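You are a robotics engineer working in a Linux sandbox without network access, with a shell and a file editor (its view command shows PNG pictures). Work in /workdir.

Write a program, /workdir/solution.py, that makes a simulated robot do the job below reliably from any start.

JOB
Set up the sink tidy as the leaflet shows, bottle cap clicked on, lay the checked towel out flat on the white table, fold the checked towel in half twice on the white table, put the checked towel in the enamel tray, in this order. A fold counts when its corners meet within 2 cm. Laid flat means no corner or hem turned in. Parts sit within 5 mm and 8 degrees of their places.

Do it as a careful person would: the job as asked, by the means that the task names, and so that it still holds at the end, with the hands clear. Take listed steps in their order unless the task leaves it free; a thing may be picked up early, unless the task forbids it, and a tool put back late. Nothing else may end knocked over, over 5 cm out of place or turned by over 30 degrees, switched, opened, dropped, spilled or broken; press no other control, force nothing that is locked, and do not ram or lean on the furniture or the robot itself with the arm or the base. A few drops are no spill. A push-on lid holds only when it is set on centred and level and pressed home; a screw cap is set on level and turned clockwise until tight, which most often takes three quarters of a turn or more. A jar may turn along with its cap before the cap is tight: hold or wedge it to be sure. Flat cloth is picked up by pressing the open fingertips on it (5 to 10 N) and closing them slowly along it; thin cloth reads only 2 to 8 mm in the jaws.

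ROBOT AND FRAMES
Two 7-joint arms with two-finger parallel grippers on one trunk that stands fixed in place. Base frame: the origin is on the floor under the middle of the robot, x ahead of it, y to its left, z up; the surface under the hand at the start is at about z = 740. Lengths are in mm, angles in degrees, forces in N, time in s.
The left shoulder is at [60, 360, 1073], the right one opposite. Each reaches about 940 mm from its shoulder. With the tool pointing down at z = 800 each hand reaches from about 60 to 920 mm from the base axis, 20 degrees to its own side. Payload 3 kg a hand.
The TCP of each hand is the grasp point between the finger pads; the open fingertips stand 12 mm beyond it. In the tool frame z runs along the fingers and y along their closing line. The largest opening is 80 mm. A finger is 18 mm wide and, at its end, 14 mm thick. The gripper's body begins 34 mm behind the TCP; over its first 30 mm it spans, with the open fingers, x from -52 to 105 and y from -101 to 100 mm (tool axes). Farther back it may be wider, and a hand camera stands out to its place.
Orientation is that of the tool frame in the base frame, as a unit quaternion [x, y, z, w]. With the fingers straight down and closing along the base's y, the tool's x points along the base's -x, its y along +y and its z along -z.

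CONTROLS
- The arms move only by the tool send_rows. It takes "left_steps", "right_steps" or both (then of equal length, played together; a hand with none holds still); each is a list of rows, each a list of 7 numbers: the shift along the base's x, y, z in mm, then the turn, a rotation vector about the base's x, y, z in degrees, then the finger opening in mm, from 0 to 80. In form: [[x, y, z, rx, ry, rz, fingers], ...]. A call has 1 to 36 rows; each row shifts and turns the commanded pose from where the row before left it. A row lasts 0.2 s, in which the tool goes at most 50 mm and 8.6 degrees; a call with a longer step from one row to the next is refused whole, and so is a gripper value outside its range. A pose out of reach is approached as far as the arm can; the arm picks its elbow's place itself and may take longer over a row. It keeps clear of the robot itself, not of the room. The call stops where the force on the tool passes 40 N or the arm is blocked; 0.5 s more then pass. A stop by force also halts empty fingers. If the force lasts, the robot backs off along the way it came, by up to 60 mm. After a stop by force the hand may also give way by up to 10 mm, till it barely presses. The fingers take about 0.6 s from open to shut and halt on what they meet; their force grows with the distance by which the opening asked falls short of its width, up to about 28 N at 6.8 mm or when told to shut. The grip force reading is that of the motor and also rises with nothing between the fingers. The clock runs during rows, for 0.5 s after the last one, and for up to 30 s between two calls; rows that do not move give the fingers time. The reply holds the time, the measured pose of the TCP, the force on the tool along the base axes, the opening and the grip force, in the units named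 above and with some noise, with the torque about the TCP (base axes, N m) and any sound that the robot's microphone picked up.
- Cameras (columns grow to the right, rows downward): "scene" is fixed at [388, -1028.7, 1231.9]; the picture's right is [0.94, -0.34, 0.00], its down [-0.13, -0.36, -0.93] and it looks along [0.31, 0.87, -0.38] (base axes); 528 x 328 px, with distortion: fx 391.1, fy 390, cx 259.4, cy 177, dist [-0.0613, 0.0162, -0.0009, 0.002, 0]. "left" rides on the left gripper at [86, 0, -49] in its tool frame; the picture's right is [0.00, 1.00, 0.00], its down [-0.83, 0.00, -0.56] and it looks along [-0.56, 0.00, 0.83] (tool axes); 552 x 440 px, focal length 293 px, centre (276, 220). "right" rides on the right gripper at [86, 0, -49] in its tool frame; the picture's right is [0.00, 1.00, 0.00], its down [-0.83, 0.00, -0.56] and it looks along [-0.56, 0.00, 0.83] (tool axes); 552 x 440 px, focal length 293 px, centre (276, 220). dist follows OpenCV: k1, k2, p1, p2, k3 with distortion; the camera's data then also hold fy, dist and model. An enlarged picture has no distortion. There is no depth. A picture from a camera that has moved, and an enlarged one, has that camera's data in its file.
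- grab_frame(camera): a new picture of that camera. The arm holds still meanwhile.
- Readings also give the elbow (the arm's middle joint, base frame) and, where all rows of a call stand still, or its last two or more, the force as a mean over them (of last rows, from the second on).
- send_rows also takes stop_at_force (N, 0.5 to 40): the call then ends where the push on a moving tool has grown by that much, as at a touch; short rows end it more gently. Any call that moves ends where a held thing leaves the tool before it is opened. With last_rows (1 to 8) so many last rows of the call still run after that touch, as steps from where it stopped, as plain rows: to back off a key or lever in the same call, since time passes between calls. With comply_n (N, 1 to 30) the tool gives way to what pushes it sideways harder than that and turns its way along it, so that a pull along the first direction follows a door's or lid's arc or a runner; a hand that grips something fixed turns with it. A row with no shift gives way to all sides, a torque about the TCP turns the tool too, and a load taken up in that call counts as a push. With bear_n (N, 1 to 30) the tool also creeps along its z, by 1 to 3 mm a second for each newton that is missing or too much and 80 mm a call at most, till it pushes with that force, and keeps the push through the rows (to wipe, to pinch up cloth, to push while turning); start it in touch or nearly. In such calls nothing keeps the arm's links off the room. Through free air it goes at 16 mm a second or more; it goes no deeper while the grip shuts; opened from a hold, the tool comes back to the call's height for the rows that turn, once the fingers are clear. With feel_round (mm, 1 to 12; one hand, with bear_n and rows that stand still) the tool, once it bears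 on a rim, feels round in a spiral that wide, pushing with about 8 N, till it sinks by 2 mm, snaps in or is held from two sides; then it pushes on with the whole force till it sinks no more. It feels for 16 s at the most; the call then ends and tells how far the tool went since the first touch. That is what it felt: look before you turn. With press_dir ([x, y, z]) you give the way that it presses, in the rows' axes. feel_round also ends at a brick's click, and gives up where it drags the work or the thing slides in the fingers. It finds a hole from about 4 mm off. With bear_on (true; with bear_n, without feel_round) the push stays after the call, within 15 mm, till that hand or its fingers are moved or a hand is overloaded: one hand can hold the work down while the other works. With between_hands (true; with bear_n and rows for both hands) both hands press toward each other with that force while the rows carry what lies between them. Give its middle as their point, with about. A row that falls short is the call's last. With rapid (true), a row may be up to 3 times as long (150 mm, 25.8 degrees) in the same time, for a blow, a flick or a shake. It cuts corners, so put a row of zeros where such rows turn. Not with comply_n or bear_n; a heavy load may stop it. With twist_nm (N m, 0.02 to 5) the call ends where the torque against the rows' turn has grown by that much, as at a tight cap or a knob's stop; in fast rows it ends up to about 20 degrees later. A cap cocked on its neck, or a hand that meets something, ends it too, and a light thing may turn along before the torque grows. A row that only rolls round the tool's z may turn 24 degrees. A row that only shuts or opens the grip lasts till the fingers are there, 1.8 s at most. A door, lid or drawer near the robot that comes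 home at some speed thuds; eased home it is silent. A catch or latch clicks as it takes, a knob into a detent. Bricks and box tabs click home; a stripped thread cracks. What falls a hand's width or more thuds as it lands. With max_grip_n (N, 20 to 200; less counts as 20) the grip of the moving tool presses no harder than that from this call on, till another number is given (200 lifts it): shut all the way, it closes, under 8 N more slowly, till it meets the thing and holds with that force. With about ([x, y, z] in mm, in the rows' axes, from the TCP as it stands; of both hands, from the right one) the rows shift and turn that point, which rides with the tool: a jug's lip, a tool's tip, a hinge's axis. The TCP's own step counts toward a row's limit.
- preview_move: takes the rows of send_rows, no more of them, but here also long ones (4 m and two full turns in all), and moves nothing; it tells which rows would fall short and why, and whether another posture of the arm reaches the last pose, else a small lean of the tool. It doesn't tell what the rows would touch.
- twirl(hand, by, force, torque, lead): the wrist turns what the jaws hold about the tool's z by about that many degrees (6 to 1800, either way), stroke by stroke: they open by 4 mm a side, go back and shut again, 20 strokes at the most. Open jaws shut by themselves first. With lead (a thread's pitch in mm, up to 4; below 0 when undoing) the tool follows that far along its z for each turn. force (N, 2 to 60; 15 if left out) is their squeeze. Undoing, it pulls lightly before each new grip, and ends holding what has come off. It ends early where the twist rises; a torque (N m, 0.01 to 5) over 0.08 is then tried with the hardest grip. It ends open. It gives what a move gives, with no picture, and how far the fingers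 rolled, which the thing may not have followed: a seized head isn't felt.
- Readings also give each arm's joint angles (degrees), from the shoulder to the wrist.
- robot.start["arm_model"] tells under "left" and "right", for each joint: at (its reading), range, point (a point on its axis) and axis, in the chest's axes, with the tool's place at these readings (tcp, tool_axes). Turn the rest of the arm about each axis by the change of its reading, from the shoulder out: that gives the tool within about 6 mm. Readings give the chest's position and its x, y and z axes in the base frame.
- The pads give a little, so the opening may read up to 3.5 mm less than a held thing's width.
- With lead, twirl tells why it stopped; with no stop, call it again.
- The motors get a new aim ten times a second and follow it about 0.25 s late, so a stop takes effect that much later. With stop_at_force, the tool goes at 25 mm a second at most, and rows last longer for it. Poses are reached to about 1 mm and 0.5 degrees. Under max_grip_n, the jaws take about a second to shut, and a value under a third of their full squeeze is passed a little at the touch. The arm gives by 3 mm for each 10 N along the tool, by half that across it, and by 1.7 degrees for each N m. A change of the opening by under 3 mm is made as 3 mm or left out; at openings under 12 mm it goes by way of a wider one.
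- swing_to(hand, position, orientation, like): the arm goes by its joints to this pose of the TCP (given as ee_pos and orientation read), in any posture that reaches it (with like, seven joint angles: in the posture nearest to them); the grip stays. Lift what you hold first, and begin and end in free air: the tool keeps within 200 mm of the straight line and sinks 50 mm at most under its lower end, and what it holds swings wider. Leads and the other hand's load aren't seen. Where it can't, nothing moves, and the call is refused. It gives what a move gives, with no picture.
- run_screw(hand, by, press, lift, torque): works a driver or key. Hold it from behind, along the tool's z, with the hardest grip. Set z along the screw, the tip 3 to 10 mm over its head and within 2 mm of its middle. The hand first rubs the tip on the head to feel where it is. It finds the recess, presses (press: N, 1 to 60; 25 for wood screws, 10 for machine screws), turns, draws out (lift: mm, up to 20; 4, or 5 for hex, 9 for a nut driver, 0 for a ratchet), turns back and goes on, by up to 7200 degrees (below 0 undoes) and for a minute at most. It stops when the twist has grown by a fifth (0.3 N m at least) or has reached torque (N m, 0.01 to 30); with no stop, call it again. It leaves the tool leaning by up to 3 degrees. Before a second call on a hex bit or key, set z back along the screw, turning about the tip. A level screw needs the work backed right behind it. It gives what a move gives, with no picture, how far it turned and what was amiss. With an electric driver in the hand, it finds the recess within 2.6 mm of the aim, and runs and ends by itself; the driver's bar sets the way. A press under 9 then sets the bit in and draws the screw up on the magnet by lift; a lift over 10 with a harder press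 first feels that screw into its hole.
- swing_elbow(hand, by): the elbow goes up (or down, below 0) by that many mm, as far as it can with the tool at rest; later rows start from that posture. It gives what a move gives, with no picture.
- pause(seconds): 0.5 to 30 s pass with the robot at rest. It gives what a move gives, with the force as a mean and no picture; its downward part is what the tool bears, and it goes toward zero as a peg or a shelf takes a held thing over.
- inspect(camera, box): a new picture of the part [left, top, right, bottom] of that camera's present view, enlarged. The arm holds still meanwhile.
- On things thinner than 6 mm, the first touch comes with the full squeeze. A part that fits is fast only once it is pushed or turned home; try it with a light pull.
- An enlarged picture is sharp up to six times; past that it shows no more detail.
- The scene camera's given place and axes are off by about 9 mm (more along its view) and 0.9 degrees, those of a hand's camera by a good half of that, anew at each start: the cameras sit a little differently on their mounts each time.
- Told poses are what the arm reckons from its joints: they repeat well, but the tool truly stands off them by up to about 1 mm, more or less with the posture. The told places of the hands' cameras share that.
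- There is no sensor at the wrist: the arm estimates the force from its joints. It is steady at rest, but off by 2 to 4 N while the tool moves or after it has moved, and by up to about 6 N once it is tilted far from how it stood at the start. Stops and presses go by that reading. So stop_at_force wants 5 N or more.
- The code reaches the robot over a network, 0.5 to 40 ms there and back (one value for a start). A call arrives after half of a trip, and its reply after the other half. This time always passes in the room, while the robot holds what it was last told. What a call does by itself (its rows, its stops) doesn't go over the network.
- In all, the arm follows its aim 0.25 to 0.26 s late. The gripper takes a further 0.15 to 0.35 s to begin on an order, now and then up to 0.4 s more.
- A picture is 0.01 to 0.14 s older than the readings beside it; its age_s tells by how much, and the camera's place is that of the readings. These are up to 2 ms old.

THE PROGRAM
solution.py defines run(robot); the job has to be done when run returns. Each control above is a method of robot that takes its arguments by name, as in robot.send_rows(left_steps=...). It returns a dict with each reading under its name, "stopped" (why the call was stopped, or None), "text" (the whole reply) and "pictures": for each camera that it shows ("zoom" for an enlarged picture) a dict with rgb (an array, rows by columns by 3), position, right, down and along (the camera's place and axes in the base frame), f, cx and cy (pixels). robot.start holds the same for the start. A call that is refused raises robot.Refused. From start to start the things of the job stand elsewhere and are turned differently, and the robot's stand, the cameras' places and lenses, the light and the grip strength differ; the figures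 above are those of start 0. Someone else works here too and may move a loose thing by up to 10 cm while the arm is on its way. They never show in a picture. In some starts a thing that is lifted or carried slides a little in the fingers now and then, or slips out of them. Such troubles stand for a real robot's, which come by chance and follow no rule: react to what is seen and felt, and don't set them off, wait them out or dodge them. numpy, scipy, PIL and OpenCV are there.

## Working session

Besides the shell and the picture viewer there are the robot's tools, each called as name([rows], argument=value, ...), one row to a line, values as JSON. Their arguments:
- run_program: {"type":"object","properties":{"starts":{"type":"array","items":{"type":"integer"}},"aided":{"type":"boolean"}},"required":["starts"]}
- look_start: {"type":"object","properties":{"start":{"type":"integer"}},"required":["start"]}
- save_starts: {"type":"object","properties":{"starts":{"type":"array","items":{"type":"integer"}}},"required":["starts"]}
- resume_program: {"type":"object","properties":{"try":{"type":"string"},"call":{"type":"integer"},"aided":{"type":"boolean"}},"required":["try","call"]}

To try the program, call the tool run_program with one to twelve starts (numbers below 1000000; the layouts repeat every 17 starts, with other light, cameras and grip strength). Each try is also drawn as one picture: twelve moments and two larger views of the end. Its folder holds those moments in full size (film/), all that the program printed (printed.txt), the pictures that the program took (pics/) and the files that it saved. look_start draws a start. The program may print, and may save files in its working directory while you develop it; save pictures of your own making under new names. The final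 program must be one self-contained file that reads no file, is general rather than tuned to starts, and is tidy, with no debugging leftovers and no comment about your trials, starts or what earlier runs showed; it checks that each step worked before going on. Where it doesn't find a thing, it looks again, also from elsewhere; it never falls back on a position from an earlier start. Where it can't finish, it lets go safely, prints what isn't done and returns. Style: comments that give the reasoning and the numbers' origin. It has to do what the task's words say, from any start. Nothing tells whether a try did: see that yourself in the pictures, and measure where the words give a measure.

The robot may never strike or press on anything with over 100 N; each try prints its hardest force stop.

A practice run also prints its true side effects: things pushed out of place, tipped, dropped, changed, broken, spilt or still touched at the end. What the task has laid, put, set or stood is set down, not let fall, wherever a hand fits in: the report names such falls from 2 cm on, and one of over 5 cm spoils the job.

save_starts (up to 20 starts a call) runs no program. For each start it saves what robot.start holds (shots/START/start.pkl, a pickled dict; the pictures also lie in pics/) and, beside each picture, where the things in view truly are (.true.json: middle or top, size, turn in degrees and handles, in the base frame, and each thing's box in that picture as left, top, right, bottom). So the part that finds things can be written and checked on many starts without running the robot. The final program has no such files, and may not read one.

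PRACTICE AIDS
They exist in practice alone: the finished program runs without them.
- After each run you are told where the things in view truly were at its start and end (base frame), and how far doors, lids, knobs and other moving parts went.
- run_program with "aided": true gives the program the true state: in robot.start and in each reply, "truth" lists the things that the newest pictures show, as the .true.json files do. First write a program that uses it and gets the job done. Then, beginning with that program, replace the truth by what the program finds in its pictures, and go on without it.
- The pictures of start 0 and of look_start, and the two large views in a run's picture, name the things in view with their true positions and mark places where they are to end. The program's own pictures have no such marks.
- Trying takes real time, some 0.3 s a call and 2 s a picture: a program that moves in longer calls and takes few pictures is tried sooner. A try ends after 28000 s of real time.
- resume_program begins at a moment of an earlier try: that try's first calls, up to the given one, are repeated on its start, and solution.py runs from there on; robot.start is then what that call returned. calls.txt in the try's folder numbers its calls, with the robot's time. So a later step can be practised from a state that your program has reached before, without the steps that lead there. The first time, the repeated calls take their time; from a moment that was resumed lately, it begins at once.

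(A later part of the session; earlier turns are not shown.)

```bash
cd /workdir; cat src/f_tidy.py
```

```text
DEPTHS = {'sponge': 26, 'cup': 26, 'brush': 62, 'bottle': 26, 'cap': 14}  # how far each goes in, or on
GRIP_HEIGHTS = {'sponge': 49, 'cup': 62, 'brush': 90, 'bottle': 112, 'cap': 16}  # near the top, to clear the others
WAISTS = {'sponge': 28, 'cup': 48, 'brush': 66, 'bottle': 72, 'cap': 9}  # where a fallen part has straight sides
OPENINGS = {'sponge': (45, 36), 'cup': (76, 64), 'brush': (56, 44), 'bottle': (48, 40), 'cap': (54, 44)}  # before, after


def grip_pose(name, place, grip):
    """A grip is a shift along the part's length, the hand's yaw from the part's, and the hand's pitch and roll."""
    along, turn, pitch, roll = grip
    xy = place[:2] + along * heading(place[3])
    return pose(xy, place[2] + GRIP_HEIGHTS[name], wrap(place[3] + turn, middle_yaw('right', xy)), pitch, roll)


class Assembly:
    """The right hand sets up the sink tidy."""

    def __init__(self, room):
        self.room, self.rig = room, room.rig

    def seat(self, name):
        place = in_tidy(self.room.things['tidy'], name)
        return np.r_[self.room.things['bottle'][:2], place[2:]] if name == 'cap' else place

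    def merits(self, name, place, grips, opening):
        """Grips are good that clear the other things and are in easy reach, there and well above."""
        poses = np.array([grip_pose(name, place, grip) for grip in grips])
        clear = np.minimum(clearance(poses, hand_points(opening), self.room.others(name)), 16)
        reached = [in_reach('right', at) and in_reach('right', at + 130 * UP) for at in poses]
        twist = poses[:, 3] - middle_yaw('right', place)
        return np.where(reached, clear, -999) - np.abs(twist + 30) / 60 - np.maximum(np.abs(twist) - 145, 0) / 3

    def plan(self, name):
        """The grips on the part where it stands and at its seat. A round part may be turned on the way, and a sponge
        that is taken askew turns to lie along the pads."""
        flat = name == 'sponge'
        turns = [side + off for side in (0, 180) for off in range(-20, 21, 10)] if flat else range(0, 360, 10)
        grips = np.array([(along, turn, pitch, roll) for along in ((0, -22, 22) if flat else (0,)) for turn in turns
                          for pitch in (0, 12, -12, 22, 32) for roll in (range(-18, 19, 9) if flat else (0,))], float)
        along, turn, pitch, roll = grips.T
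        askew = np.abs(wrap(turn, 0, 180)) * flat
        here = self.merits(name, self.room.things[name], grips, OPENINGS[name][0]) - askew / 5 - np.abs(roll) / 4
        there = self.merits(name, self.seat(name), grips, OPENINGS[name][1]) - 99 * (askew + np.abs(roll))
        leeway = {'sponge': 20, 'bottle': 0}.get(name, 180)
        alike = (along[:, None] == along) & (pitch[:, None] == pitch) & (np.abs(wrap(turn[:, None] - turn)) <= leeway)
        merit = np.minimum.outer(here, there) + 0.2 * np.maximum.outer(here, there) - np.abs(pitch) / 5 - np.abs(along) / 8
        first, last = np.unravel_index(np.where(alike, merit, -np.inf).argmax(), merit.shape)
        log('  plan', name, grips[first], grips[last], round(here[first], 1), round(there[last], 1))  #D
        if min(here[first], there[last]) < -25:
            raise GiveUp(f'there is no room to take the {name}')
        return grips[first], grips[last]

    def read_label(self):
        """Goes round the bottle until an end of its label has been seen well."""
        room, views, lead = self.room, [], 0
        for view in room.orbit('right', room.things['bottle'][:3] + [0, 0, 50], 210, 4, (-12, 0, 15, 30, 42)):
            views.append(view)
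            if not room.confirm('bottle', views):
                return False
            room.things['bottle'][3], lead = label_yaw(room.things['bottle'], views, room.others('bottle'))
            if lead > 1.5:
                break
        return lead > 0.3

    def carry(self, name, load, goal):
        """Takes the held part, given as points in the tool frame, to the goal, no higher than the things on the way
        demand. Tells whether it arrived."""
        rig = self.rig
        points = np.vstack([hand_points(rig.width('right')), load])
        things = {**self.room.others(name), 'table': TABLE_TOP + 10 * UP}
        for _ in range(3):
            start = rig.aim['right']
            count = 3 + int(max(np.linalg.norm((goal - start)[:2]) / 28, np.abs(goal - start)[3:].sum() / 8))
            way = np.linspace(at_height(start, min(start[2], goal[2])), at_height(goal, min(start[2], goal[2])), count)
            for at in way:
                while at[2] < 1100 and clearance(at, points, things)[0] < 9:
                    at[2] += 5
            heights = ndimage.maximum_filter1d(np.maximum(way[:, 2], np.r_[start[2], np.zeros(count - 2), goal[2]]), 3)
            way[:, 2] = np.minimum(np.maximum.accumulate(heights), np.maximum.accumulate(heights[::-1])[::-1])
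            stopped = rig.move(*[{'right': at, 'step': 30} for at in (*way, goal)])
            if not stopped or not self.holds():
                break
        say(rig, 'carried', ['right'])  #D
        return not stopped and self.holds()

    def holds(self):
        return self.rig.width('right') > 8  # the squeezed sponge is the thinnest part, at 13 mm

    def held_place(self, name, view, expected):
        """Where the view shows the part in the fingers, in which it may have slid."""
        shape = 'squeezed sponge' if name == 'sponge' else name
        place, met = fit(shape, expected, [view], self.room.others(name), (0, 1, 2), (20, 9, 4, 2.5, 2))
        log('   held', (place - expected)[:3].round(1).tolist(), round(met, 2), 'true', (W[name] - expected)[:3].round(1).tolist() if name in W else '', TRUTH.get(NAMES[name], {}).get('tilt'))  #D
        # A single view is good to about 3 mm, which is worse than the grip itself unless the part has slid.
        return place if met > 0.6 and np.linalg.norm((place - expected)[:3]) > 4.5 else expected

    def take(self, pick):
        """Comes down from above and shuts the jaws; tells whether the part is in them."""
        if self.rig.move({'right': pick + 20 * UP, 'step': 25}, {'right': pick, 'step': 10}):
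            return False
        self.rig.jaws(['right'], 0, max_grip_n=200)
        say(self.rig, 'gripped', ['right'])  #D
        return self.holds()

    def lower(self, goal):
        """Goes down to a little below the goal, or till the part touches; gives the height that is then left."""
        self.rig.go('right', goal - 3 * UP, 4, stop_at_force=8)
        log('   lowered', round(self.rig.measured('right')[2] - goal[2], 1))  #D
        return self.rig.measured('right')[2] - goal[2]

    def insert(self, name, goal):
        """Lowers the part into its seat. The holes leave about 1.3 mm of play, so after a touch on the rim it is lifted
        and tried a little to each side; rubbing round on the rim would push the light tidy away."""
        rig = self.rig
        for aside in ((0, 0), *2 * circle(4)):
            aim = goal + np.r_[aside, np.zeros(4)]
            clear = goal[2] + DEPTHS[name] + 6
            rig.move({'right': at_height(rig.aim['right'], max(clear, rig.aim['right'][2])), 'step': 10},
                     {'right': at_height(aim, clear), 'step': 10})
            if self.lower(aim) < 0.45 * DEPTHS[name]:
                return self.holds()
        return False

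    def press_home(self):
        """Presses the cap down until it clicks. Push fits take up to 30 N, and the robot stops itself at 40."""
        for force in (24, 32, 32):
            self.rig.shift(['right'], (0, 0, -14), 1.5, stop_at_force=force)
            say(self.rig, 'pressed', ['right'])  #D
            if 'snap' in self.rig.heard:
                return
        log('   NO SNAP'); print('NO SNAP'); return  #D
        raise GiveUp('the cap does not click')

    def let_go(self, opening):
        self.rig.jaws(['right'], opening)
        at = self.rig.aim['right']
        self.rig.move({'right': at + 30 * UP, 'step': 15}, {'right': leaned('right', at_height(at, 945))})

    def put(self, name):
        """One attempt to bring a standing part to its seat; tells whether it went in."""
        room, rig = self.room, self.rig
        if name == 'bottle' and not self.read_label():
            return False
        first, last = self.plan(name)
        wide, narrow = OPENINGS[name]
        rig.grip['right'] = float(wide)
        if not (room.travel({'right': grip_pose(name, room.things[name], first) + 70 * UP})
                and room.confirm(name, [room.look('right')])):
            return False
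        errors(room, name)  #D
        pick = grip_pose(name, room.things[name], first)
        seat, above = self.seat(name), (DEPTHS[name] + 16) * UP
        goal = grip_pose(name, seat, last)
        load = in_tool(goal, to_base(seat, hull_of(name)))
        if self.take(pick) and self.carry(name, load, goal + above):
            view = room.look('right')
            held = self.held_place(name, view, seat + above)
            slid = np.r_[(held - seat - above)[:3], 0, 0, 0]
            tidy = room.things['tidy']
            place, met = fit('tidy', tidy, [view], {**room.others('tidy'), name: held}, loose('tidy'))
            log('   tidy', (place - tidy)[[0, 1, 3]].round(1), round(met, 2))  #D
            rig.heard = ''
            if met > 0.45 and np.linalg.norm((place - tidy)[:2]) < 6 and self.insert(name, goal - slid):
                if name == 'cap':
                    self.press_home()
                room.things[name] = seat + np.r_[(rig.measured('right') - goal + slid)[:2], np.zeros(4)]
                self.let_go(narrow)
                return True
            # The seat is not as it was seen, so the part goes back while the tidy is looked at anew.
            if self.holds():
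                self.carry(name, load, pick + 16 * UP)
        self.set_down(name, pick, wide)
        if not room.confirm('tidy', list(room.orbit('right', room.things['tidy'][:3] + [0, 0, 30], 240, 3))):
            room.find('tidy', room.things['tidy'][:2])
        return False

    def set_down(self, name, goal, opening):
        """Lowers what the jaws still hold before they open, and notes where the part is to be sought."""
        at = self.rig.aim['right']
        if self.holds() and self.rig.grip['right'] == 0:
            self.lower(at_height(at, min(at[2], goal[2])))
        self.room.things[name] = np.r_[at[:2], TABLE, 0, 0, 0]
        self.let_go(opening)

    def is_seated(self, name):
        """Looks from where the hand has let go. The bottle may have turned in the fingers, so its label is read again."""
        room, seat = self.room, self.seat(name)
        place, met = fit(name, room.things[name], [room.look('right')], room.others(name), loose(name))
        log('   SEATED', name, (place - seat)[[0, 1, 3]].round(1).tolist(), round(met, 2), seated(self.rig, name))  #D
        # Once a part is down in its hole it cannot be farther off than the play; the brush has 5 mm in its cup.
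        if met < 0.35 or np.linalg.norm((place - seat)[:2]) > {'sponge': 20, 'brush': 8}.get(name, 5):
            return False
        return name != 'bottle' or not self.read_label() or abs(wrap(room.things[name][3] - seat[3])) < 7

    def rightings(self, name):
        """Ways to take a fallen part, the best first: the grip, the opening, the part's points in the tool frame, and
        the height and pitch at which to set it down. With the jaws' closing line level and across the part, a change of
        pitch stands it up. Where other things leave no room for that, it is only moved, to lie free."""
        things = self.room.things
        axes, hull = axes_of(things[name]), to_base(things[name], hull_of(name))
        obstacles = {**things, 'table': TABLE_TOP - 3 * UP, 'tidy': things['tidy'] - 3 * UP}  # fingertips may come near
        ups = [axes[:, 2]]
        if name == 'sponge':  # its length does not fit in the jaws, so from lying flat it is first stood on end
            ups = [up for up in np.outer((1, -1), axes[:, 0 if abs(axes[2, 1]) > 0.35 else 2]) if up[2] > -0.15]
        ways = []
        for up, turn, pitch in itertools.product(ups, range(0, 360, 15), range(-30, 61, 5)):
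            hold = to_base(things[name], np.array([0, 0, WAISTS[name]]))
            if name == 'sponge':
                hold = np.r_[(hold + 14 * up)[:2], hull[:, 2].max() - 19]
            yaw = wrap(bearing(up) + turn, middle_yaw('right', hold))
            pick = pose(hold, max(hold[2], hull[:, 2].min() + 17), yaw, pitch)
            width = np.ptp(hull[:, :2] @ heading(yaw + 90))
            hand, load = hand_points(min(width + 24, 80)), in_tool(pick, hull)
            clear = clearance(pick, hand, obstacles)[0] if width < 68 and may_tip('right', pick) else 0
            # The cap is too low for a hand tipped far over; it settles on its foot from 30 degrees by itself.
            tilt = min(np.degrees(np.arccos(np.clip(up[2], -1, 1))), 62 if name == 'cap' else 100)
            for tip in {0, {0: -tilt, 180: tilt}.get(turn, 0)} if clear > 3 else ():
                goal = pose((0, 0), TABLE, 0, pitch + tip)
                part_low, hand_low = (attitude(goal).apply(points)[:, 2].min() for points in (load, hand))
                fall = max(part_low - hand_low + 3, 0)
                merit = min(clear, 10) - fall - (abs(pitch) + abs(goal[4])) / 10 + 40 * bool(tip) - abs(wrap(turn, 0, 180)) / 30
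                if fall < 12 and -40 <= goal[4] <= 76:
                    ways.append((merit, pick, min(width + 24, 80), load, goal + (fall - part_low) * UP))
        return [way[1:] for way in sorted(ways, key=lambda way: -way[0])]

    def stand_up(self, name):
        """Takes a fallen part, turns it upright, and sets it down on a free spot."""
        room, rig = self.room, self.rig
        others = room.others(name)
        spots = plan_grid((room.front + 70, room.right + 70), (room.front + 400, -200), 30)
        for pick, opening, load, goal in self.rightings(name)[:36:3]:
            goals = np.array([pose(xy, goal[2], wrap(yaw, middle_yaw('right', xy)), goal[4])
                              for xy in spots for yaw in pick[3] + np.arange(0, 360, 30)])
            goals = goals[[may_tip('right', at) for at in goals]]
            merit = (np.minimum(clearance(goals, load, others), 100) / 2
                     + 3 * np.minimum(clearance(goals, np.vstack([hand_points(opening), WRIST_POINTS]), others), 15)
                     - np.linalg.norm(goals[:, :2] - pick[:2], axis=1) / 20 - np.abs(goals[:, 3] - pick[3]) / 15)
            goal = goals[merit.argmax()]
            log('  stand', name, room.things[name].round().tolist(), pick.round().tolist(), goal.round().tolist(), round(merit.max()))  #D
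            if rig.reaches('right', [pick + 80 * UP, pick, pick + 60 * UP, goal + 60 * UP, goal]):
                break
        else:
            raise GiveUp(f'the fallen {name} cannot be reached')
        rig.grip['right'] = float(opening)
        if room.travel({'right': pick + 80 * UP}):
            if self.take(pick):
                self.carry(name, load, goal + 16 * UP)
            self.set_down(name, goal, opening)

    def build(self):
        room = self.room
        for name in SEATS:
            for _ in range(8):
                if room.things[name][4:].any():
                    self.stand_up(name)
                elif self.put(name) and self.is_seated(name):
                    break
                room.find(name, room.things[name][:2])
            else:
                raise GiveUp(f'the {name} is not in its place')
            room.seated.append(name)
```

```bash
cd /workdir; cat src/g_towel.py
```

```text
SIDES = (('left', 1), ('right', -1))
TOWEL_DEPTH, TOWEL_WIDTH = 354, 515


class Slip(GiveUp):
    """The cloth was not caught, or left the fingers."""


def pair(middle, z, half, turn, step):
    """A leg that puts the hands on either side of a point, with their cameras outward."""
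    out = half * heading(turn)
    return {'left': leaned('left', pose(middle + out, z, turn - 180)),
            'right': leaned('right', pose(middle - out, z, turn)), 'step': step}


def stacked(layers):
    """The height of the TCP at which the fingertips first touch so many layers of the cloth."""
    return TABLE + 12.6 + 1.1 * layers


class Towel:
    """The work on the towel. It is spread with its long sides along the table's front edge, about a line y."""

    def __init__(self, room):
        self.room, self.rig = room, room.rig
        self.near = room.front + 30
        self.hem = max(room.front + 45, 380)  # after the first fold; nearer than 380 the arms meet
        self.line = self.clear_line()
        self.cloth = None
        self.packet = None  # folded twice: the middle of its open end, and the directions away and to the left
        self.tray_home = room.things['tray'].copy()

    def clear_line(self):
        """The rightmost line at which the hands, at the towel's right end, stay clear of the tidy and the leaflet."""
        for line in range(80, 400, 10):
            poses = [leaned('right', pose((x, line - 245), 765, 90)) for x in self.near + np.linspace(30, 335, 13)]
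            poses += [pose((self.hem + 84, line - 255), 762, 90, -15), pose((self.hem + 84, line - 215), 770, 0)]
            if clearance(poses, hand_points(60), self.room.others('tray')).min() > 20:
                break
        return line

    def overview(self, middle, size=(TOWEL_DEPTH, TOWEL_WIDTH), layers=1):
        """Looks at the towel from above, and again at a wider field if a part of it was out of the picture."""
        self.rig.grip.update(left=80.0, right=80.0)
        low, high = middle - np.divide(size, 2), middle + np.divide(size, 2)
        for _ in range(3):
            goal = overlook('left', grid(*zip(low, high), [TABLE]), -180)
            self.room.travel({'right': self.room.park['right'], 'left': goal})
            self.cloth = Cloth(self.room.look('left'), 2 * layers)
            report(self)  #D
            if not self.cloth.area:
                low, high = low - 60, high + 60
            elif self.cloth.whole:
                break
            else:
                low, high = self.cloth.outline.min(axis=0) - 35, self.cloth.outline.max(axis=0) + 35
        if not self.cloth.area:
            raise GiveUp('the towel is not to be seen')
        return self.cloth

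    def hover(self, spots, opening, **waiting):
        self.rig.grip.update({hand: float(opening) for hand in spots})
        goals = {hand: leaned(hand, at_height(at, 880)) for hand, at in spots.items()}
        if not self.room.travel({**self.room.park, **waiting, **goals}):
            log('   HOVER missed')  #D

    def bear(self, spots, force, layers=1):
        """Lowers the fingertips onto the cloth and presses. The arm gives 1 mm for each 3.3 N and stands within 1 mm
        of where it is told, so the force reading, which is no better, only decides on the last 2 mm."""
        rig = self.rig
        above = lambda z, step: {**{hand: at_height(at, z) for hand, at in spots.items()}, 'step': step}
        rig.move(above(815, 45), above(785, 15), above(stacked(layers) + 12, 8))
        zero = {hand: rig.force(hand)[2] for hand in spots}
        first = stacked(layers) - force / 3.3 + 0.6
        if rig.move(above(stacked(layers) + 2, 5), above(first, 2)):
            rig.move(above(first + 1, 2))
        felt = [[round(float(rig.force(h)[2] - zero[h]), 1) for h in spots]]  #D
        for _ in range(3):
            weak = [hand for hand in spots if rig.force(hand)[2] - zero[hand] < 0.75 * force]
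            if weak:
                rig.shift(weak, (0, 0, -1.1))
                felt.append([round(float(rig.force(h)[2] - zero[h]), 1) for h in spots])  #D
        log('   bear', force, felt, [round(float(rig.aim[h][2]), 1) for h in spots])  #D

    def rise(self, hands, first=(0, 0, 0)):
        rig = self.rig
        rig.move(rig.shifted(hands, first, 8), rig.shifted(hands, np.add(first, (0, 0, 30)), 15),
                 rig.shifted(hands, np.add(first, (0, 0, 130))))

    def holds(self, hands):
        return all(0.9 < self.rig.width(hand) < 24 for hand in hands)

    def carry(self, *legs, **options):
        if self.rig.move(*legs, **options) or not self.holds([hand for hand in HANDS if hand in legs[0]]):
            raise Slip('the towel left the fingers')

    def pinch(self, spots, opening, force):
        """Both hands pinch up an edge. One that comes up empty tries again a little farther in."""
        rig = self.rig
        self.hover(spots, opening)
        for attempt in range(3):
            self.bear(spots, force + 2 * attempt)
            rig.jaws(list(spots), 0, max_grip_n=20)
            rig.shift(list(spots), (0, 0, 20), 10, max_grip_n=200)
            log('   held', [rig.width(h) for h in HANDS])  #D
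            spots = {hand: at + np.r_[5 * unit(self.cloth.middle - at[:2]), 0, 0, 0, 0]
                     for hand, at in spots.items() if not self.holds([hand])}
            if not spots:
                return
            rig.jaws(list(spots), opening)
        raise Slip('the towel could not be pinched up')

    def drag(self, strokes, force=4.5):
        """Shut fingertips press on the cloth and slide it; strokes gives each hand's start, way and best yaw."""
        starts, ends = {}, {}
        for hand, (start, way, yaw) in strokes.items():
            def merit(turn):
                poses = np.array([leaned(hand, pose(xy, stacked(0), yaw + turn)) for xy in (start, start + way)])
                clear = clearance(poses, hand_points(0), self.room.things).min()
                return min(clear, 15) - abs(turn) / 30 - 99 * sum(not in_reach(hand, at) for at in poses)

            yaw += max(range(-90, 91, 15), key=merit)
            poses = [leaned(hand, pose(xy, stacked(0), yaw)) for xy in (start, start + way)]
            lean = max(poses, key=lambda at: np.abs(at[4:]).sum())  # a lean that changed would change the push
            starts[hand], ends[hand] = (np.r_[at[:4], lean[4:]] for at in poses)
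        self.hover(starts, 0)
        self.bear(starts, force)
        self.rig.move({**{hand: at_height(ends[hand], self.rig.aim[hand][2]) for hand in starts}, 'step': 12})
        self.rise(list(starts))

    def corner_spots(self, back=26):
        """Pinches on the short sides, so far back from the far corners, that close along those sides."""
        spots = {}
        for hand, side in SIDES:
            corner = self.cloth.corner(1, side)
            along = self.cloth.side_from(corner, -self.cloth.ahead)
            yaw = wrap(bearing(along) + side * 90, -side * 90)
            spots[hand] = pose(self.cloth.spot_along(corner + back * along, -heading(yaw), 40), stacked(0), yaw)
        return spots

    def draw_near(self):
        """Pulls the towel along its pleats until upright fingers reach its far corners, clear of the things."""
        cloth, spots = self.cloth, self.corner_spots()

        def fits(way):
            moved = {hand: at - np.r_[way * cloth.ahead, 0, 0, 0, 0] for hand, at in spots.items()}
            return (all(in_reach(hand, at + np.r_[6, np.zeros(5)]) for hand, at in moved.items())
                    and clearance(list(moved.values()), hand_points(40), self.room.things).min() > 12)

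        way = next((way for way in range(0, 200, 10) if fits(way)), 200)
        if not way:
            return
        way += 10
        hem = (cloth.corner(-1, 1) + cloth.corner(-1, -1)) / 2
        spot = hem + max(60, self.near + way - hem[0]) * cloth.ahead
        at = lambda xy, z, step: {'right': leaned('right', pose(xy, z, cloth.turn)), 'step': step}
        self.hover({'right': at(spot, 760, 0)['right']}, 70)
        self.rig.move(at(spot, 810, 45), at(spot, 761, 13))
        self.rig.jaws(['right'], 0, max_grip_n=20)
        self.rig.move(at(spot - way * cloth.ahead, 766, 15))
        self.rig.jaws(['right'], 60, max_grip_n=200)
        self.rise(['right'])
        self.overview(cloth.middle - way * cloth.ahead, cloth.size + 50)

    def draw_out(self):
        """Pulls the far left corner sideways out of the pleats, so that a pinch there takes one layer only."""
        cloth = self.cloth
        corner = cloth.corner(1, 1)
        if np.linalg.norm(corner - cloth.corner(1, -1)) < 280:
            way = 95 * heading(max(cloth.turn, 0) + 98)
            self.drag({'left': (corner - 12 * cloth.ahead - 6 * cloth.left, way, cloth.turn - 90)}, 5)
            self.overview(cloth.middle + way / 2, cloth.size + [50, 140])

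    def spread(self):
        """Lifts the towel by its far corners, pulls it taut, and draws it up over the table's front edge."""
        rig = self.rig
        spots = self.corner_spots()
        self.pinch(spots, 40, 7)
        half = max(170, np.linalg.norm(spots['left'][:2] - spots['right'][:2]) / 2 - 10)
        both = lambda x, z, step: pair(np.array([x, self.line]), z, half, 90, step)
        rig.move(rig.shifted(HANDS, (-20, 0, 50), 20), both(560, 1120, 30))
        half = max(210, half - 10)
        rig.move(both(560, 1120, 12), stop_at_force=10)
        pulls = []
        while half < 244 and not (pulls and pulls[-1] > min(pulls) + 2.2):
            half = min(half + 6, 244)
            rig.move(both(560, 1120, 6))
            pulls.append((rig.force('right')[1] - rig.force('left')[1]) / 2)
        log('   stretch', half, np.round(pulls, 1).tolist())  #D
        half -= 3
        edge, end = self.room.front - 10, self.near + TOWEL_DEPTH - 21
        # The far hem hangs from the fingers; they come down backward, so that it trails and is not turned under.
        # Should a corner slip, the towel is laid down all the same, and the look at it calls for another round.
        way = [both(edge, 1110, 25), both(edge, 1030, 20), both(end - 100, 835, 22), both(end + 5, 808, 15),
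               both(end - 20, 769, 8)]
        if rig.move(*way):
            rig.move(*[leg for leg in way if leg['left'][2] < rig.aim['left'][2]])
        rig.jaws(HANDS, 70, max_grip_n=20)
        self.rise(HANDS)
        self.overview(np.array([self.near + 190, self.line]), (390, 540))

    def smooth(self):
        """Slides the towel toward the robot until its near hem hangs over the edge, and back. What is turned under
        clings to the table and rolls out behind."""
        cloth = self.cloth
        way = min(cloth.corner(-1, side)[0] for _, side in SIDES) - self.room.front + 55
        self.drag({hand: (cloth.spot_along(cloth.corner(-1, side) + 85 * cloth.ahead, side * cloth.left, 20, 16),
                          -way * cloth.ahead + 5 * side * cloth.left, -side * 90) for hand, side in SIDES})
        cloth = self.overview(cloth.middle - [way - 30, 0], (330, 540))
        far = self.near + TOWEL_DEPTH
        self.drag({hand: (cloth.corner(1, side) - 13 * cloth.ahead - 14 * side * cloth.left,
                          np.array([far - cloth.corner(1, side)[0], 8 * side]), 0) for hand, side in SIDES})
        self.overview(np.array([self.near + TOWEL_DEPTH / 2, cloth.middle[1]]))

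    def lies_flat(self):
        """A corner or hem that stays turned in shortens a side by 30 mm or more; a wrinkle hides whole checks."""
        cloth = self.cloth
        corners = np.array([cloth.corner(*signs) for signs in ((-1, -1), (1, -1), (1, 1), (-1, 1))])
        sides = np.linalg.norm(corners - np.roll(corners, -1, axis=0), axis=1)
        log('   flat?', sides.round().tolist(), len(cloth.squares), cloth.area)  #D
        return (np.abs(sides + 4 - [TOWEL_DEPTH, TOWEL_WIDTH] * 2).max() < 9 and len(cloth.squares) >= 88
                and cloth.area > 0.95 * TOWEL_DEPTH * TOWEL_WIDTH)

    def lay_flat(self):
        for _ in range(3):
            try:
                self.draw_near()
                self.draw_out()
                self.spread()
            except Slip:
                self.start_anew()
                continue
            for _ in range(2 if self.cloth.area > 0.7 * TOWEL_DEPTH * TOWEL_WIDTH else 0):
                self.smooth()
                if self.lies_flat():
                    return
        raise GiveUp('the towel does not lie flat')

    def start_anew(self, layers=1):
        self.room.withdraw()
        self.overview(self.cloth.middle, self.cloth.size + 120, layers)

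    def fold_first(self):
        """Lifted by the middles of its short sides, the towel hangs in two equal halves. It is wiped over the table's
        front edge, which presses them together, and laid down with the fold on the far side."""
        cloth, rig = self.cloth, self.rig
        ends = {hand: (cloth.corner(1, side) + cloth.corner(-1, side)) / 2 for hand, side in SIDES}
        across = unit(ends['left'] - ends['right'])
        ends = {hand: cloth.spot_along(ends[hand], side * across, 50) for hand, side in SIDES}
        middle, turn = (ends['left'] + ends['right']) / 2, bearing(across)
        half = np.linalg.norm(ends['left'] - middle)
        self.pinch({hand: pair(middle, stacked(0), half, turn, 0)[hand] for hand in HANDS}, 50, 9)
        both = lambda x, z, step: pair(np.array([x, self.line]), z, half, 90, step)
        front = self.room.front
        self.carry(pair(middle, 830, half, turn, 15), pair(middle, 950, half, turn, 20), both(front - 20, 950, 20))
        self.carry(both(front - 20, 880, 15), both(front + 85, 850, 15), both(self.hem + 115, 790, 15),
                   both(self.hem + 155, 768, 8), both(self.hem + 155, 763, 4))
        rig.jaws(HANDS, 24)
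        self.rise(HANDS, (18, 0, 4))
        self.overview(np.array([self.hem + 88, self.line]), (200, 530), 2)

    def has_size(self, depth, width, within):
        """Corners that miss each other by some amount add half of it to the folded towel's size."""
        log('   size', self.cloth.size.round(), depth, width)  #D
        return np.abs(self.cloth.size - [depth, width]).max() < within

    def strip(self):
        """Of the folded towel: the middle of its right end, the directions away and to the left, and its length."""
        cloth = self.cloth
        hems = [cloth.corner(-1, side) for side in (-1, 1)]
        left = unit(hems[1] - hems[0])
        ahead = np.array([left[1], -left[0]])
        ends = [hem + 84 * ahead for hem in hems]
        ends = [end + cloth.edge(end, side * left) * side * left for end, side in zip(ends, (-1, 1))]
        return ends[0], ahead, left, (ends[1] - ends[0]) @ left

    def fold_second(self):
        """The left hand carries the strip's left end over to the right one. The inner finger pins both layers while
        the outer one gathers them. How much that takes in varies, so the strip is first drawn taut: what its right
        end then lags behind the hand is slack that the pinch has missed."""
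        rig, room = self.rig, self.room
        start, ahead, left, length = self.strip()
        log('   strip', start, round(bearing(ahead), 1), length)  #D
        flap, draw, lane = 50, 36, -8

        def at(s, z, step, aside=lane):
            return {'left': leaned('left', pose(start + s * left + aside * ahead, z, bearing(ahead))), 'step': step}

        def right_end():
            cloth = Cloth(room.look('right'), 4)
            return np.array([np.mean([cloth.edge(start + 15 * left + a * ahead, -left) for a in (-50, -25, 0, 25, 50)]),
                             np.mean([cloth.edge(start + s * left - 88 * ahead, -ahead) for s in (55, 65, 75)])])

        spot = {'left': at(length - flap / 2 + 4, stacked(0), 0)['left'] - np.r_[np.zeros(5), 2]}
        watch = viewpoint('right', np.r_[start + 30 * left, TABLE], 330, bearing(left), (0, 12, -12), room.things)
        self.hover(spot, flap + 8, right=watch)
        before = right_end()
        self.bear(spot, 10)
        rig.jaws_one_sided('left', 0, -left, 6)
        w = [rig.width('left')]; T(self, 'shut')  #D
        first = length - flap + draw
        self.carry(at(length - flap + 4, 766, 7), at(first, 766, 8))
        moved, aside = before - right_end()
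        w.append(rig.width('left'))  #D
        room.travel({'right': room.park['right']})
        last = moved + flap - (draw - moved) + 1
        # The fold rolls along under a hand that is this high; lower, it drags the strip, higher, it leaves slack.
        top = 140
        way = [(first - 4, 0.3 * top, 15), (first - 0.2 * top, 0.7 * top, 20), (first - 0.6 * top, top, 24),
               (last + 150, top, 24), (last + 20, 32, 20), (last, 16, 10)]
        self.carry(*[at(s, 752 + up, step, lane + (aside - 4) * (first - s) / (first - last)) for s, up, step in way])
        w.append(rig.width('left'))  #D
        # A thick pinch is a loose roll, which opens to its full length. A thinner one is crimped, and stays shorter.
        further = np.interp(rig.width('left'), (5.2, 5.6, 9.5, 11), (6, 15, 15, 0))
        self.carry(at(last - further, 768, 8, lane + aside - 4))
        T(self, 'placed')  #D
        rig.jaws_one_sided('left', 30, left, 10)
        rig.shift(['left'], (0, 0, 130), 30)
        T(self, 'opened'); rel(self, f"{w} slack {draw - moved:.0f} aside {aside:.0f} opened"); print('w', w[-1], end=' ')  #D
        start = start + moved * left + aside * ahead
        self.stroke(start, ahead, left)
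        self.overview(start + 128 * left, (230, 320), 4)
        self.packet = start, ahead, left

    def stroke(self, start, ahead, left):
        """The gathered end may be left lying backward. While the left hand pins the fold, the right one brushes it
        over with fingers just above the cloth, and then wipes toward the corners."""
        rig = self.rig

        def over(s, aside, z, step):  # tipped outward, the hands can come within 138 mm of each other
            return {'right': pose(start + s * left + aside * ahead, z, bearing(left), -15 * np.clip(s / 100, 0, 1)),
                    'step': step}

        pin = {'left': pose(start + 232 * left, stacked(0), bearing(left) - 180, -15)}
        self.hover({**pin, 'right': over(20, 0, 0, 0)['right']}, 70)
        self.bear(pin, 10, 4)
        for first, last, z in ((0, 0, 760), (20, 35, 760), (-20, -35, 760), (5, -35, 757.5)):
            rig.move(over(100, first, 795, 30), over(100, first, 766, 15), over(100, first, z, 5),
                     over(0, last, z, 10), over(-8, last, 800, 15))
        self.rise(HANDS)

    def slide_tray(self, *places):
        """The left hand takes the tray by the middle of its leading long rim and draws it through the places, that
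        rim a little raised so that it cannot catch in the gap between the tables."""
        rig, room = self.rig, self.room

        def grip(place, z, step):
            return {'left': leaned('left', pose(place[:2] + 116 * heading(place[3] + side), z, place[3] + turn)),
                    'step': step}

        def seen():
            if room.confirm('tray', [room.look('left')]):
                return True
            room.find('tray', room.things['tray'][:2])
            return False

        for _ in range(4):
            tray = room.things['tray']
            tray[3] = wrap(tray[3], places[-1][3], 180)
            side = 0 if (places[-1] - tray)[:2] @ heading(tray[3]) > 0 else 180
            halfway = (tray + places[-1]) / 2
            turn = wrap(halfway[3] + 90, middle_yaw('left', halfway), 180) - halfway[3]
            self.hover({'left': grip(tray, 767, 0)['left']}, 24)
            if not seen():
                continue
            tray = room.things['tray']
            if not rig.move(grip(tray, 800, 45), grip(tray, 767, 17)):
                rig.jaws(['left'], 0, max_grip_n=200)
                log('   rim', rig.width('left'))  #D
                if self.holds(['left']) and not rig.move(grip(tray, 772, 5), *[grip(place, 772, 22) for place in places]):
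                    rig.move(grip(places[-1], 767, 5))
                    room.things['tray'] = places[-1].copy()
                rig.jaws(['left'], 24)
            rig.shift(['left'], (0, 0, 130))
            seen()
            tray_truth(self)  #D
            miss = room.things['tray'] - places[-1]
            if np.linalg.norm(miss[:2]) < 10 and abs(wrap(miss[3], 0, 180)) < 5:
                return
            places = places[-1:]
        raise GiveUp('the tray cannot be slid')

    def make_room(self):
        tray = self.room.things['tray']
        right = to_base(tray, grid([-116, 116], [-158, 158], [0]))[:, 1].min()
        if right < self.line + 290:
            self.slide_tray(tray + np.r_[0, self.line + 295 - right, 0, 0, 0, 0])

    def load(self):
        """Lifted high, the layers would fan apart. So the tray is brought alongside, and the towel is taken by its
        last fold and drawn in low over the rim."""
        rig = self.rig
        start, ahead, left = self.packet
        length = 250 + self.cloth.edge(start + 250 * left, left)
        turn = wrap(bearing(ahead), self.tray_home[3], 180)
        self.slide_tray(*[np.r_[start + (length + gap + 158) * left, TABLE, turn, 0, 0] for gap in (90, 55)])
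        tray = self.room.things['tray']
        at = lambda xy, z, step: {'left': leaned('left', pose(xy, z, bearing(ahead))), 'step': step}
        # The less is gathered, the less the layers shift; more is taken only if the fold does not stay in the jaws.
        for inner, opening in ((16, 30), (22, 34), (30, 42)):
            hold = start + (length - inner) * left
            spot = {'left': at(hold + opening / 2 * left, stacked(0), 0)['left'] - np.r_[np.zeros(5), 2]}
            self.hover(spot, opening)
            self.bear(spot, 8, 2)
            rig.jaws_one_sided('left', 0, -left, 6)
            log('   tube', inner, rig.width('left'))  #D
            if not rig.move(at(hold + 5 * left, 790, 10)) and self.holds(['left']):
                break
            self.room.withdraw()
            self.overview(start + 128 * left, (230, 320), 4)
            length = 250 + self.cloth.edge(start + 250 * left, left)
        else:
            raise GiveUp('the folded towel cannot be picked up')
        end = tray[:2] + (length / 2 - inner + 20) * left
        self.carry(at(hold + 25 * left, 806, 10), at(end - 60 * left, 806, 16), at(end, 776, 10))
        log('   dragged', rig.width('left'))  #D
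        rig.jaws(['left'], 30)
        self.rise(['left'], (*(12 * left), 4))
        self.overview(tray[:2], (270, 360), 5)

    def fold_twice(self):
        self.fold_first()
        self.has_size(TOWEL_DEPTH / 2, TOWEL_WIDTH, 16)
        self.fold_second()
        self.has_size(TOWEL_DEPTH / 2, TOWEL_WIDTH / 2, 16)

    def put_in_tray(self):
        self.load()
        self.slide_tray(self.tray_home)
        tray = self.room.things['tray']
        cloth = self.overview(tray[:2], (330, 400), 5)
        log('   in tray', np.abs(to_own(tray, np.c_[cloth.outline, np.zeros(len(cloth.outline))])).max(axis=0)[:2].round())  #D
```

```bash
cd /workdir; cat src/c4_cloth.py src/h_run.py src/z_dbg.py; cat dev/ed.py dev/res.sh; ls dev runs | head -150
```

```text
class Cloth:
    """The towel's outline on the table, as a map with one cell for each mm."""
    ORIGIN, SHAPE = np.array([150, -450]), (900, 1250)

    def __init__(self, view, height=2):
        cells = np.dstack([*(np.indices(self.SHAPE) + self.ORIGIN[:, None, None]), np.full(self.SHAPE, TABLE + height)])
        pixels = view.project(cells)
        self.seen = sample(view.free, pixels) > 0.99
        redness = sample(view.colour('red'), pixels) * self.seen
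        # Glare pales the red, so the checks are told from the stripes by the deepest red around them.
        red = (redness > np.maximum(0.05, 0.5 * cv2.dilate(redness, np.ones((41, 41), np.uint8)).clip(0, 0.4)))
        red = cv2.morphologyEx(red.astype(np.uint8), cv2.MORPH_OPEN, np.ones((3, 3), np.uint8))
        # The pale stripes between the red checks are 12 mm wide.
        whole = cv2.morphologyEx(red | (redness > 0.12), cv2.MORPH_CLOSE, np.ones((19, 19), np.uint8))
        outlines = cv2.findContours(whole, cv2.RETR_EXTERNAL, cv2.CHAIN_APPROX_NONE)[0]
        self.mask = np.zeros(self.SHAPE, np.uint8)
        self.area = 0
        if outlines:
            outline = max(outlines, key=cv2.contourArea)
            cv2.fillPoly(self.mask, [outline], 1)
            self.area = int(self.mask.sum())
            self.outline = (outline[:, 0, ::-1] + self.ORIGIN).astype(float)
            self.middle = np.array(ndimage.center_of_mass(self.mask)) + self.ORIGIN
            count, _, stats, centres = cv2.connectedComponentsWithStats(red & self.mask)
            self.checks = count - 1
            self.squares = centres[(stats[:, 4] > 640) & (stats[:, 4] < 1050), ::-1] + self.ORIGIN
            self.whole = self.seen[cv2.dilate(self.mask, np.ones((7, 7), np.uint8)) > 0].all()
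            self.turn = wrap(-cv2.minAreaRect(outline)[2], 0, 90)
            self.ahead, self.left = heading(self.turn), heading(self.turn + 90)
            self.size = np.ptp(self.outline @ np.c_[self.ahead, self.left], axis=0)

    def corner(self, ahead, left):
        """The corner on the far (1) or near (-1), and the left (1) or right (-1) side."""
        return self.outline[np.argmax(self.outline @ (ahead * self.ahead + left * self.left))]

    def side_from(self, corner, roughly):
        """The direction of the side that runs from a corner roughly that way."""
        away = self.outline - corner
        ring = away[np.abs(np.linalg.norm(away, axis=1) - 65) < 2]
        return unit(ring[np.argmax(ring @ roughly)]) if len(ring) else roughly

    def covers(self, points):
        cells = np.clip(np.round(points - self.ORIGIN).astype(int), 0, np.subtract(self.SHAPE, 1))
        return self.mask[cells[..., 0], cells[..., 1]] > 0

    def edge(self, near, outward):
        """How far the cloth reaches beyond a point near its edge (below 0: it ends before the point)."""
        steps = np.arange(-70, 70)
        on = self.covers(near + np.outer(steps, outward))
        return steps[on][-1] if on.any() else steps[0]

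    def spot_along(self, near, outward, opening, inset=10):
        """Where fingers that close along the edge stand with both tips on the cloth."""
        along = np.array([-outward[1], outward[0]])
        reach = min(self.edge(near + side * (opening / 2 + 2) * along, outward) for side in (-1, 0, 1))
        return near + (reach - inset) * outward


def run(robot):
    room = Room(robot)
    to_do = ['setting up the sink tidy', 'laying the towel flat', 'folding it twice', 'putting it in the tray']
    try:
        room.survey()
        Assembly(room).build()
        say(room.rig, 'built'); print([seated(room.rig, n)[1:] for n in SEATS])  #D
        to_do.pop(0)
        towel = Towel(room)
        towel.make_room()
        towel.overview(room.towel, (420, 330))
        for step in (towel.lay_flat, towel.fold_twice, towel.put_in_tray):
            step()
            to_do.pop(0)
    except (GiveUp, robot.Refused) as trouble:
        print(f'Not done: {", ".join(to_do)}; {trouble}.')
        log('GAVE UP', trouble)  #D
    room.withdraw()
import pickle
NAMES = {'tidy': 'sink tidy', 'sponge': 'dish sponge', 'cup': 'brush cup', 'brush': 'pot brush', 'bottle': 'soap bottle', 'cap': 'bottle cap', 'tray': 'enamel tray', 'leaflet': 'sink tidy leaflet'}
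def log(*a):
    with open('log.txt', 'a') as f: print(*a, file=f)
class Dbg:
    n = 0
TRUTH = {}; W = {}
import sys
def caller(skip=('look', 'orbit', 'overview', 'far_views', 'keep', 'report', 'caller', '<listcomp>', '<genexpr>')):
    fr = sys._getframe(1)
    while fr.f_code.co_name in skip: fr = fr.f_back
    n = fr.f_locals.get('name')
    return fr.f_code.co_name + ('_' + n if isinstance(n, str) else '')
def keep(rig, picture, name=None):
    Dbg.n += 1
    truth(rig); name = name or caller()
    pickle.dump({'pic': picture, 'truth': rig.state.get('truth'), 'state': {k: v for k, v in rig.state.items() if k not in ('pictures', 'arm_model')}}, open(f'{Dbg.n:03d}_{name}.pkl', 'wb'))
def snap(rig, cam, name='snap'):
    keep(rig, rig.call('grab_frame', camera=cam)['pictures'][cam], name)
def truth(rig):
    TRUTH.update({t['name']: t for t in rig.state.get('truth') or []})
    for k, n in NAMES.items():
        if n in TRUTH:
            t = TRUTH[n]; p = np.array([*t['centre'][:2], t['foot_top_z'][0], t['yaw'], 0, 0], float)
            if k == 'leaflet': p[:2] -= 96 * heading(p[3] + 90)
            W[k] = p
    return TRUTH
def tw(rig, tag=''):
    t = truth(rig).get('checked towel')
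    if not t: log(f"  [{rig.state['time_s']:.0f}] {tag}"); return None
    c = np.array(t['own_corners'])
    log(f"  [{rig.state['time_s']:.0f}] towel {tag}", c.round().astype(int).tolist(), t['top_z'], t['lies_open'], 'sides', sides(c), 'spread', spread4(c), 'w', rig.width('left'), rig.width('right'))
    return c
def sides(t): return [round(np.linalg.norm(t[i] - t[i - 1])) for i in (1, 2, 3, 0)]
def spread4(t): return round(max(np.linalg.norm(a - b) for a in t for b in t))
def T(self, tag, cam='left'):
    if TRUTH: snap(self.rig, cam, tag); tw(self.rig, tag)
def report(self):
    tag = caller(); t = tw(self.rig, tag); c = self.cloth
    if c.area: log('   cloth', c.area, len(c.squares), c.whole, c.size.round(), round(c.turn), [c.corner(*s).astype(int).tolist() for s in ((-1, -1), (1, -1), (1, 1), (-1, 1))])
    if t is None: return
    if tag == 'fold_first': print('F1', (t[1] - t[0])[:2].astype(int), (t[2] - t[3])[:2].astype(int), end='; ')
    if tag in ('fold_second', 'load', 'put_in_tray'): print(tag[-4:], spread4(t), (t - t[1])[[0, 2, 3], :2].astype(int).tolist(), end='; ')
def rel(self, tag):
    if 'checked towel' in TRUTH:
        t = np.array(TRUTH['checked towel']['own_corners']); log('   rel', tag, (t - t[1])[2:].astype(int).tolist())
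def tray_truth(self):
    if 'tray' in W: log('   tray', W['tray'].round().tolist(), self.room.things['tray'].round().tolist())
def say(rig, tag, hands=HANDS):
    log(f"[{rig.state['time_s']:.0f}] {tag}:", '; '.join(f"{h[0]} p={rig.measured(h)[:3].round(1).tolist()} F={rig.force(h).tolist()} w={rig.width(h)}" for h in hands))
def errors(room, *names):
    log('   err', *[f"{n} {np.r_[(to_base(p, middle_of(n))[:2] - (TRUTH[NAMES[n]]['centre'][:2] if n != 'leaflet' else W[n][:2])), wrap(p[3] - W[n][3], 0, 180 if n == 'tray' else 360) if n not in ('cup', 'cap', 'brush') else 0].round(1).tolist()}" + (f" rest {p[4:]} true {TRUTH[NAMES[n]]['tilt']}" if p[4:].any() or TRUTH[NAMES[n]]['tilt'] > 5 else '') for n, p in room.things.items() if n in W and (not names or n in names)])
def seated(rig, name):
    if name not in W: return ''
    return 'true', (to_own(W['tidy'], W[name][:3]) - SEATS[name]).round(1).tolist(), round(wrap(W[name][3] - W['tidy'][3])), TRUTH[NAMES[name]]['tilt']
def sub(f, a, b):
    s = open(f).read(); assert s.count(a) == 1, (f, a, s.count(a)); open(f, 'w').write(s.replace(a, b))
def between(f, a, b, new):
    s = open(f).read(); i = s.index(a); j = s.index(b, i) if b else len(s); open(f, 'w').write(s[:i] + new + s[j:])
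#!/bin/sh
grep -E "STOP|SHORT|refused" runs/$1_start*/log.txt | sed 's/runs.\(...\)_start//; s/.log.txt//' | cut -c1-${2:-170}
dev:
base.py
cl.py
cl2.py
clear.py
crop.py
e1.py
e2.py
e3.py
e4.py
e5.py
e6.py
e7.py
e8.py
e9.py
ed.py
f1.py
f2.py
f3.py
f4.py
g1.py
h0.py
h1.py
h2.py
h3.py
k0.py
k1.py
k2.py
k3.py
k4.py
last.sh
lay2.py
layouts.py
lib.py
m0.py
m1.py
mk.sh
mont.py
n1.py
n2.py
o1.py
o2.py
o2r.py
o3.py
o3r.py
p1.py
p2.py
pk.py
pm.py
q1.py
r.py
res.sh
sim0.py
t1.py
u1.py
u2.py
u3.py
u4.py
v1.py
v2.py
w1.py
w2.py
w3.py
x1.py
x2.py
x3.py
x4.py
x5.py
x6.py

runs:
002_start1
003_start0
004_start0
005_start3
006_start3
007_start3
008_start3
009_start3
010_start6
011_start6
012_start6
013_start10
013_start13
013_start9
014_start0
014_start1
014_start10
014_start13
014_start3
014_start6
014_start9
015_start0
015_start12
015_start13
015_start16
015_start5
015_start6
015_start7
015_start9
016_start13
017_start0
017_start10
017_start13
017_start14
017_start2
017_start5
018_start0
019_start1
019_start11
019_start12
019_start13
019_start15
019_start16
019_start3
019_start4
019_start6
019_start7
019_start8
019_start9
020_start1
020_start12
020_start13
020_start15
020_start4
020_start7
021_start1
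021_start12
021_start13
021_start15
021_start4
021_start7
022_start0
022_start1
022_start12
022_start13
022_start15
022_start3
022_start4
022_start7
023_start1
023_start12
023_start13
023_start15
023_start4
023_start7
024_start0
024_start12
024_start13
024_start15
```

```bash
cd /workdir; for s in 43 46; do echo == $s; grep -E "flat\?|towel (spread|smooth|draw)|stretch" runs/053_start$s/log.txt | cut -c1-220; done; echo; grep -h "flat?" runs/05[0-3]*/log.txt | sort | uniq -c | sort -rn | head -70
```

```text
== 43
  [227] towel draw_near [[306, 68, 741], [613, -55, 741], [674, 121, 741], [405, 264, 741]] 778.0 0.42 sides [331, 186, 305, 220] spread 381 w 79.5 79.9
  [244] towel draw_out [[306, 68, 741], [614, -55, 741], [663, 221, 741], [404, 264, 741]] 778.0 0.47 sides [332, 280, 263, 219] spread 388 w 79.9 79.9
   stretch 240 [0.8, 1.6, 2.6, 2.5, 3.8]
  [288] towel spread [[383, -20, 741], [667, -15, 744], [673, 488, 742], [389, 426, 741]] 776.0 0.8 sides [284, 503, 291, 446] spread 585 w 79.9 79.9
  [313] towel smooth [[296, -19, 687], [599, -17, 741], [597, 493, 742], [292, 430, 698]] 759.0 0.86 sides [308, 510, 315, 449] spread 596 w 79.9 79.9
  [338] towel smooth [[336, -23, 741], [689, -23, 741], [692, 493, 745], [349, 425, 741]] 759.0 0.97 sides [353, 516, 350, 448] spread 627 w 79.9 79.9
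   flat? [349.0, 515.0, 351.0, 473.0] 91 174483
  [363] towel smooth [[297, -19, 687], [599, -19, 741], [604, 496, 745], [297, 429, 704]] 759.0 0.87 sides [307, 515, 317, 448] spread 602 w 79.9 79.9
  [388] towel smooth [[334, -18, 741], [688, -16, 741], [689, 501, 746], [347, 426, 741]] 758.0 0.98 sides [354, 517, 350, 444] spread 629 w 79.9 79.9
   flat? [350.0, 516.0, 352.0, 468.0] 90 173970
   stretch 244 [1.0, 1.1, 0.4]
  [443] towel spread [[366, -4, 741], [692, -9, 741], [716, 484, 753], [402, 442, 741]] 764.0 0.89 sides [326, 494, 317, 447] spread 601 w 79.5 79.9
  [467] towel smooth [[296, 2, 688], [599, -13, 741], [624, 494, 748], [290, 450, 729]] 758.0 0.9 sides [308, 508, 337, 450] spread 594 w 79.9 79.9
  [493] towel smooth [[339, -21, 741], [691, -18, 741], [690, 499, 744], [348, 427, 741]] 759.0 0.97 sides [352, 517, 350, 448] spread 627 w 79.9 79.9
   flat? [346.0, 515.0, 350.0, 474.0] 91 174460
  [517] towel smooth [[296, -18, 687], [598, -14, 741], [599, 501, 744], [300, 430, 701]] 757.0 0.86 sides [307, 515, 310, 448] spread 604 w 79.9 79.9
  [542] towel smooth [[338, -18, 741], [691, -13, 741], [690, 503, 744], [349, 428, 741]] 758.0 0.96 sides [353, 516, 349, 446] spread 629 w 79.9 79.9
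   flat? [348.0, 515.0, 350.0, 474.0] 90 173807
   stretch 244 [1.6, 1.5, 1.7]
  [596] towel spread [[377, -32, 741], [690, -6, 741], [703, 484, 741], [381, 486, 743]] 766.0 0.95 sides [314, 490, 322, 518] spread 610 w 79.9 79.9
  [621] towel smooth [[296, -28, 688], [594, -22, 741], [605, 487, 742], [288, 483, 693]] 752.0 0.9 sides [303, 509, 321, 511] spread 603 w 79.9 79.9
  [646] towel smooth [[341, -30, 741], [694, -23, 743], [691, 493, 742], [339, 483, 743]] 745.0 1.0 sides [353, 516, 352, 513] spread 629 w 79.9 79.5
   flat? [350.0, 514.0, 348.0, 509.0] 96 181048
== 46
  [216] towel draw_near [[447, 45, 741], [746, -76, 741], [800, 142, 741], [508, 282, 741]] 782.0 0.42 sides [323, 225, 324, 245] spread 430 w 80.0 80.0
  [233] towel draw_out [[447, 45, 741], [746, -76, 741], [788, 238, 741], [505, 284, 741]] 783.0 0.47 sides [323, 317, 287, 246] spread 433 w 79.7 80.0
   stretch 244 [1.4, 0.7, 0.4, -0.4, 1.7, 4.3]
  [277] towel spread [[432, -179, 742], [732, -163, 741], [733, 318, 741], [434, 335, 742]] 774.0 0.92 sides [300, 481, 299, 514] spread 581 w 80.0 80.0
  [300] towel smooth [[344, -178, 688], [648, -174, 741], [650, 334, 745], [344, 335, 689]] 748.0 0.9 sides [309, 508, 311, 513] spread 599 w 79.7 80.0
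  [326] towel smooth [[385, -182, 741], [739, -179, 741], [738, 336, 745], [386, 333, 742]] 745.0 1.0 sides [354, 515, 352, 515] spread 627 w 80.0 80.0
  [328] towel smooth [[385, -182, 741], [739, -179, 741], [738, 336, 745], [386, 333, 742]] 745.0 1.0 sides [354, 515, 352, 515] spread 627 w 80.0 80.0
   flat? [350.0, 514.0, 348.0, 511.0] 84 181899
  [351] towel smooth [[343, -178, 687], [651, -177, 741], [653, 337, 746], [343, 334, 689]] 746.0 0.9 sides [313, 514, 315, 512] spread 604 w 80.0 80.0
  [378] towel smooth [[385, -183, 741], [739, -180, 741], [738, 335, 745], [386, 330, 742]] 745.0 1.0 sides [354, 515, 352, 513] spread 627 w 79.4 80.0
   flat? [351.0, 516.0, 351.0, 512.0] 95 182677

      1    flat? [352.0, 517.0, 350.0, 511.0] 96 182356
      1    flat? [352.0, 515.0, 350.0, 510.0] 96 182262
      1    flat? [352.0, 514.0, 347.0, 510.0] 96 181887
      1    flat? [352.0, 513.0, 350.0, 509.0] 96 181179
      1    flat? [351.0, 516.0, 351.0, 512.0] 95 182677
      1    flat? [351.0, 514.0, 348.0, 502.0] 92 180337
      1    flat? [351.0, 514.0, 346.0, 507.0] 96 180900
      1    flat? [351.0, 513.0, 347.0, 507.0] 96 181162
      1    flat? [351.0, 513.0, 347.0, 506.0] 96 181316
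      1    flat? [350.0, 517.0, 349.0, 510.0] 96 182118
      1    flat? [350.0, 516.0, 352.0, 468.0] 90 173970
      1    flat? [350.0, 516.0, 351.0, 512.0] 96 182829
      1    flat? [350.0, 516.0, 348.0, 509.0] 95 181449
      1    flat? [350.0, 514.0, 348.0, 511.0] 84 181899
      1    flat? [350.0, 514.0, 348.0, 509.0] 96 181048
      1    flat? [350.0, 514.0, 348.0, 508.0] 96 182032
      1    flat? [349.0, 515.0, 351.0, 473.0] 91 174483
      1    flat? [349.0, 514.0, 350.0, 510.0] 96 182379
      1    flat? [348.0, 515.0, 350.0, 474.0] 90 173807
      1    flat? [348.0, 514.0, 348.0, 505.0] 96 180911
      1    flat? [348.0, 513.0, 349.0, 507.0] 96 180810
      1    flat? [348.0, 513.0, 347.0, 506.0] 95 181475
      1    flat? [348.0, 511.0, 347.0, 506.0] 96 180848
      1    flat? [348.0, 510.0, 347.0, 507.0] 95 179987
      1    flat? [347.0, 513.0, 349.0, 509.0] 96 181425
      1    flat? [346.0, 515.0, 350.0, 474.0] 91 174460
      1    flat? [345.0, 510.0, 343.0, 501.0] 95 178168
      1    flat? [345.0, 510.0, 342.0, 501.0] 96 178373
      1    flat? [345.0, 508.0, 345.0, 500.0] 94 177755
      1    flat? [292.0, 505.0, 347.0, 514.0] 79 164511
```

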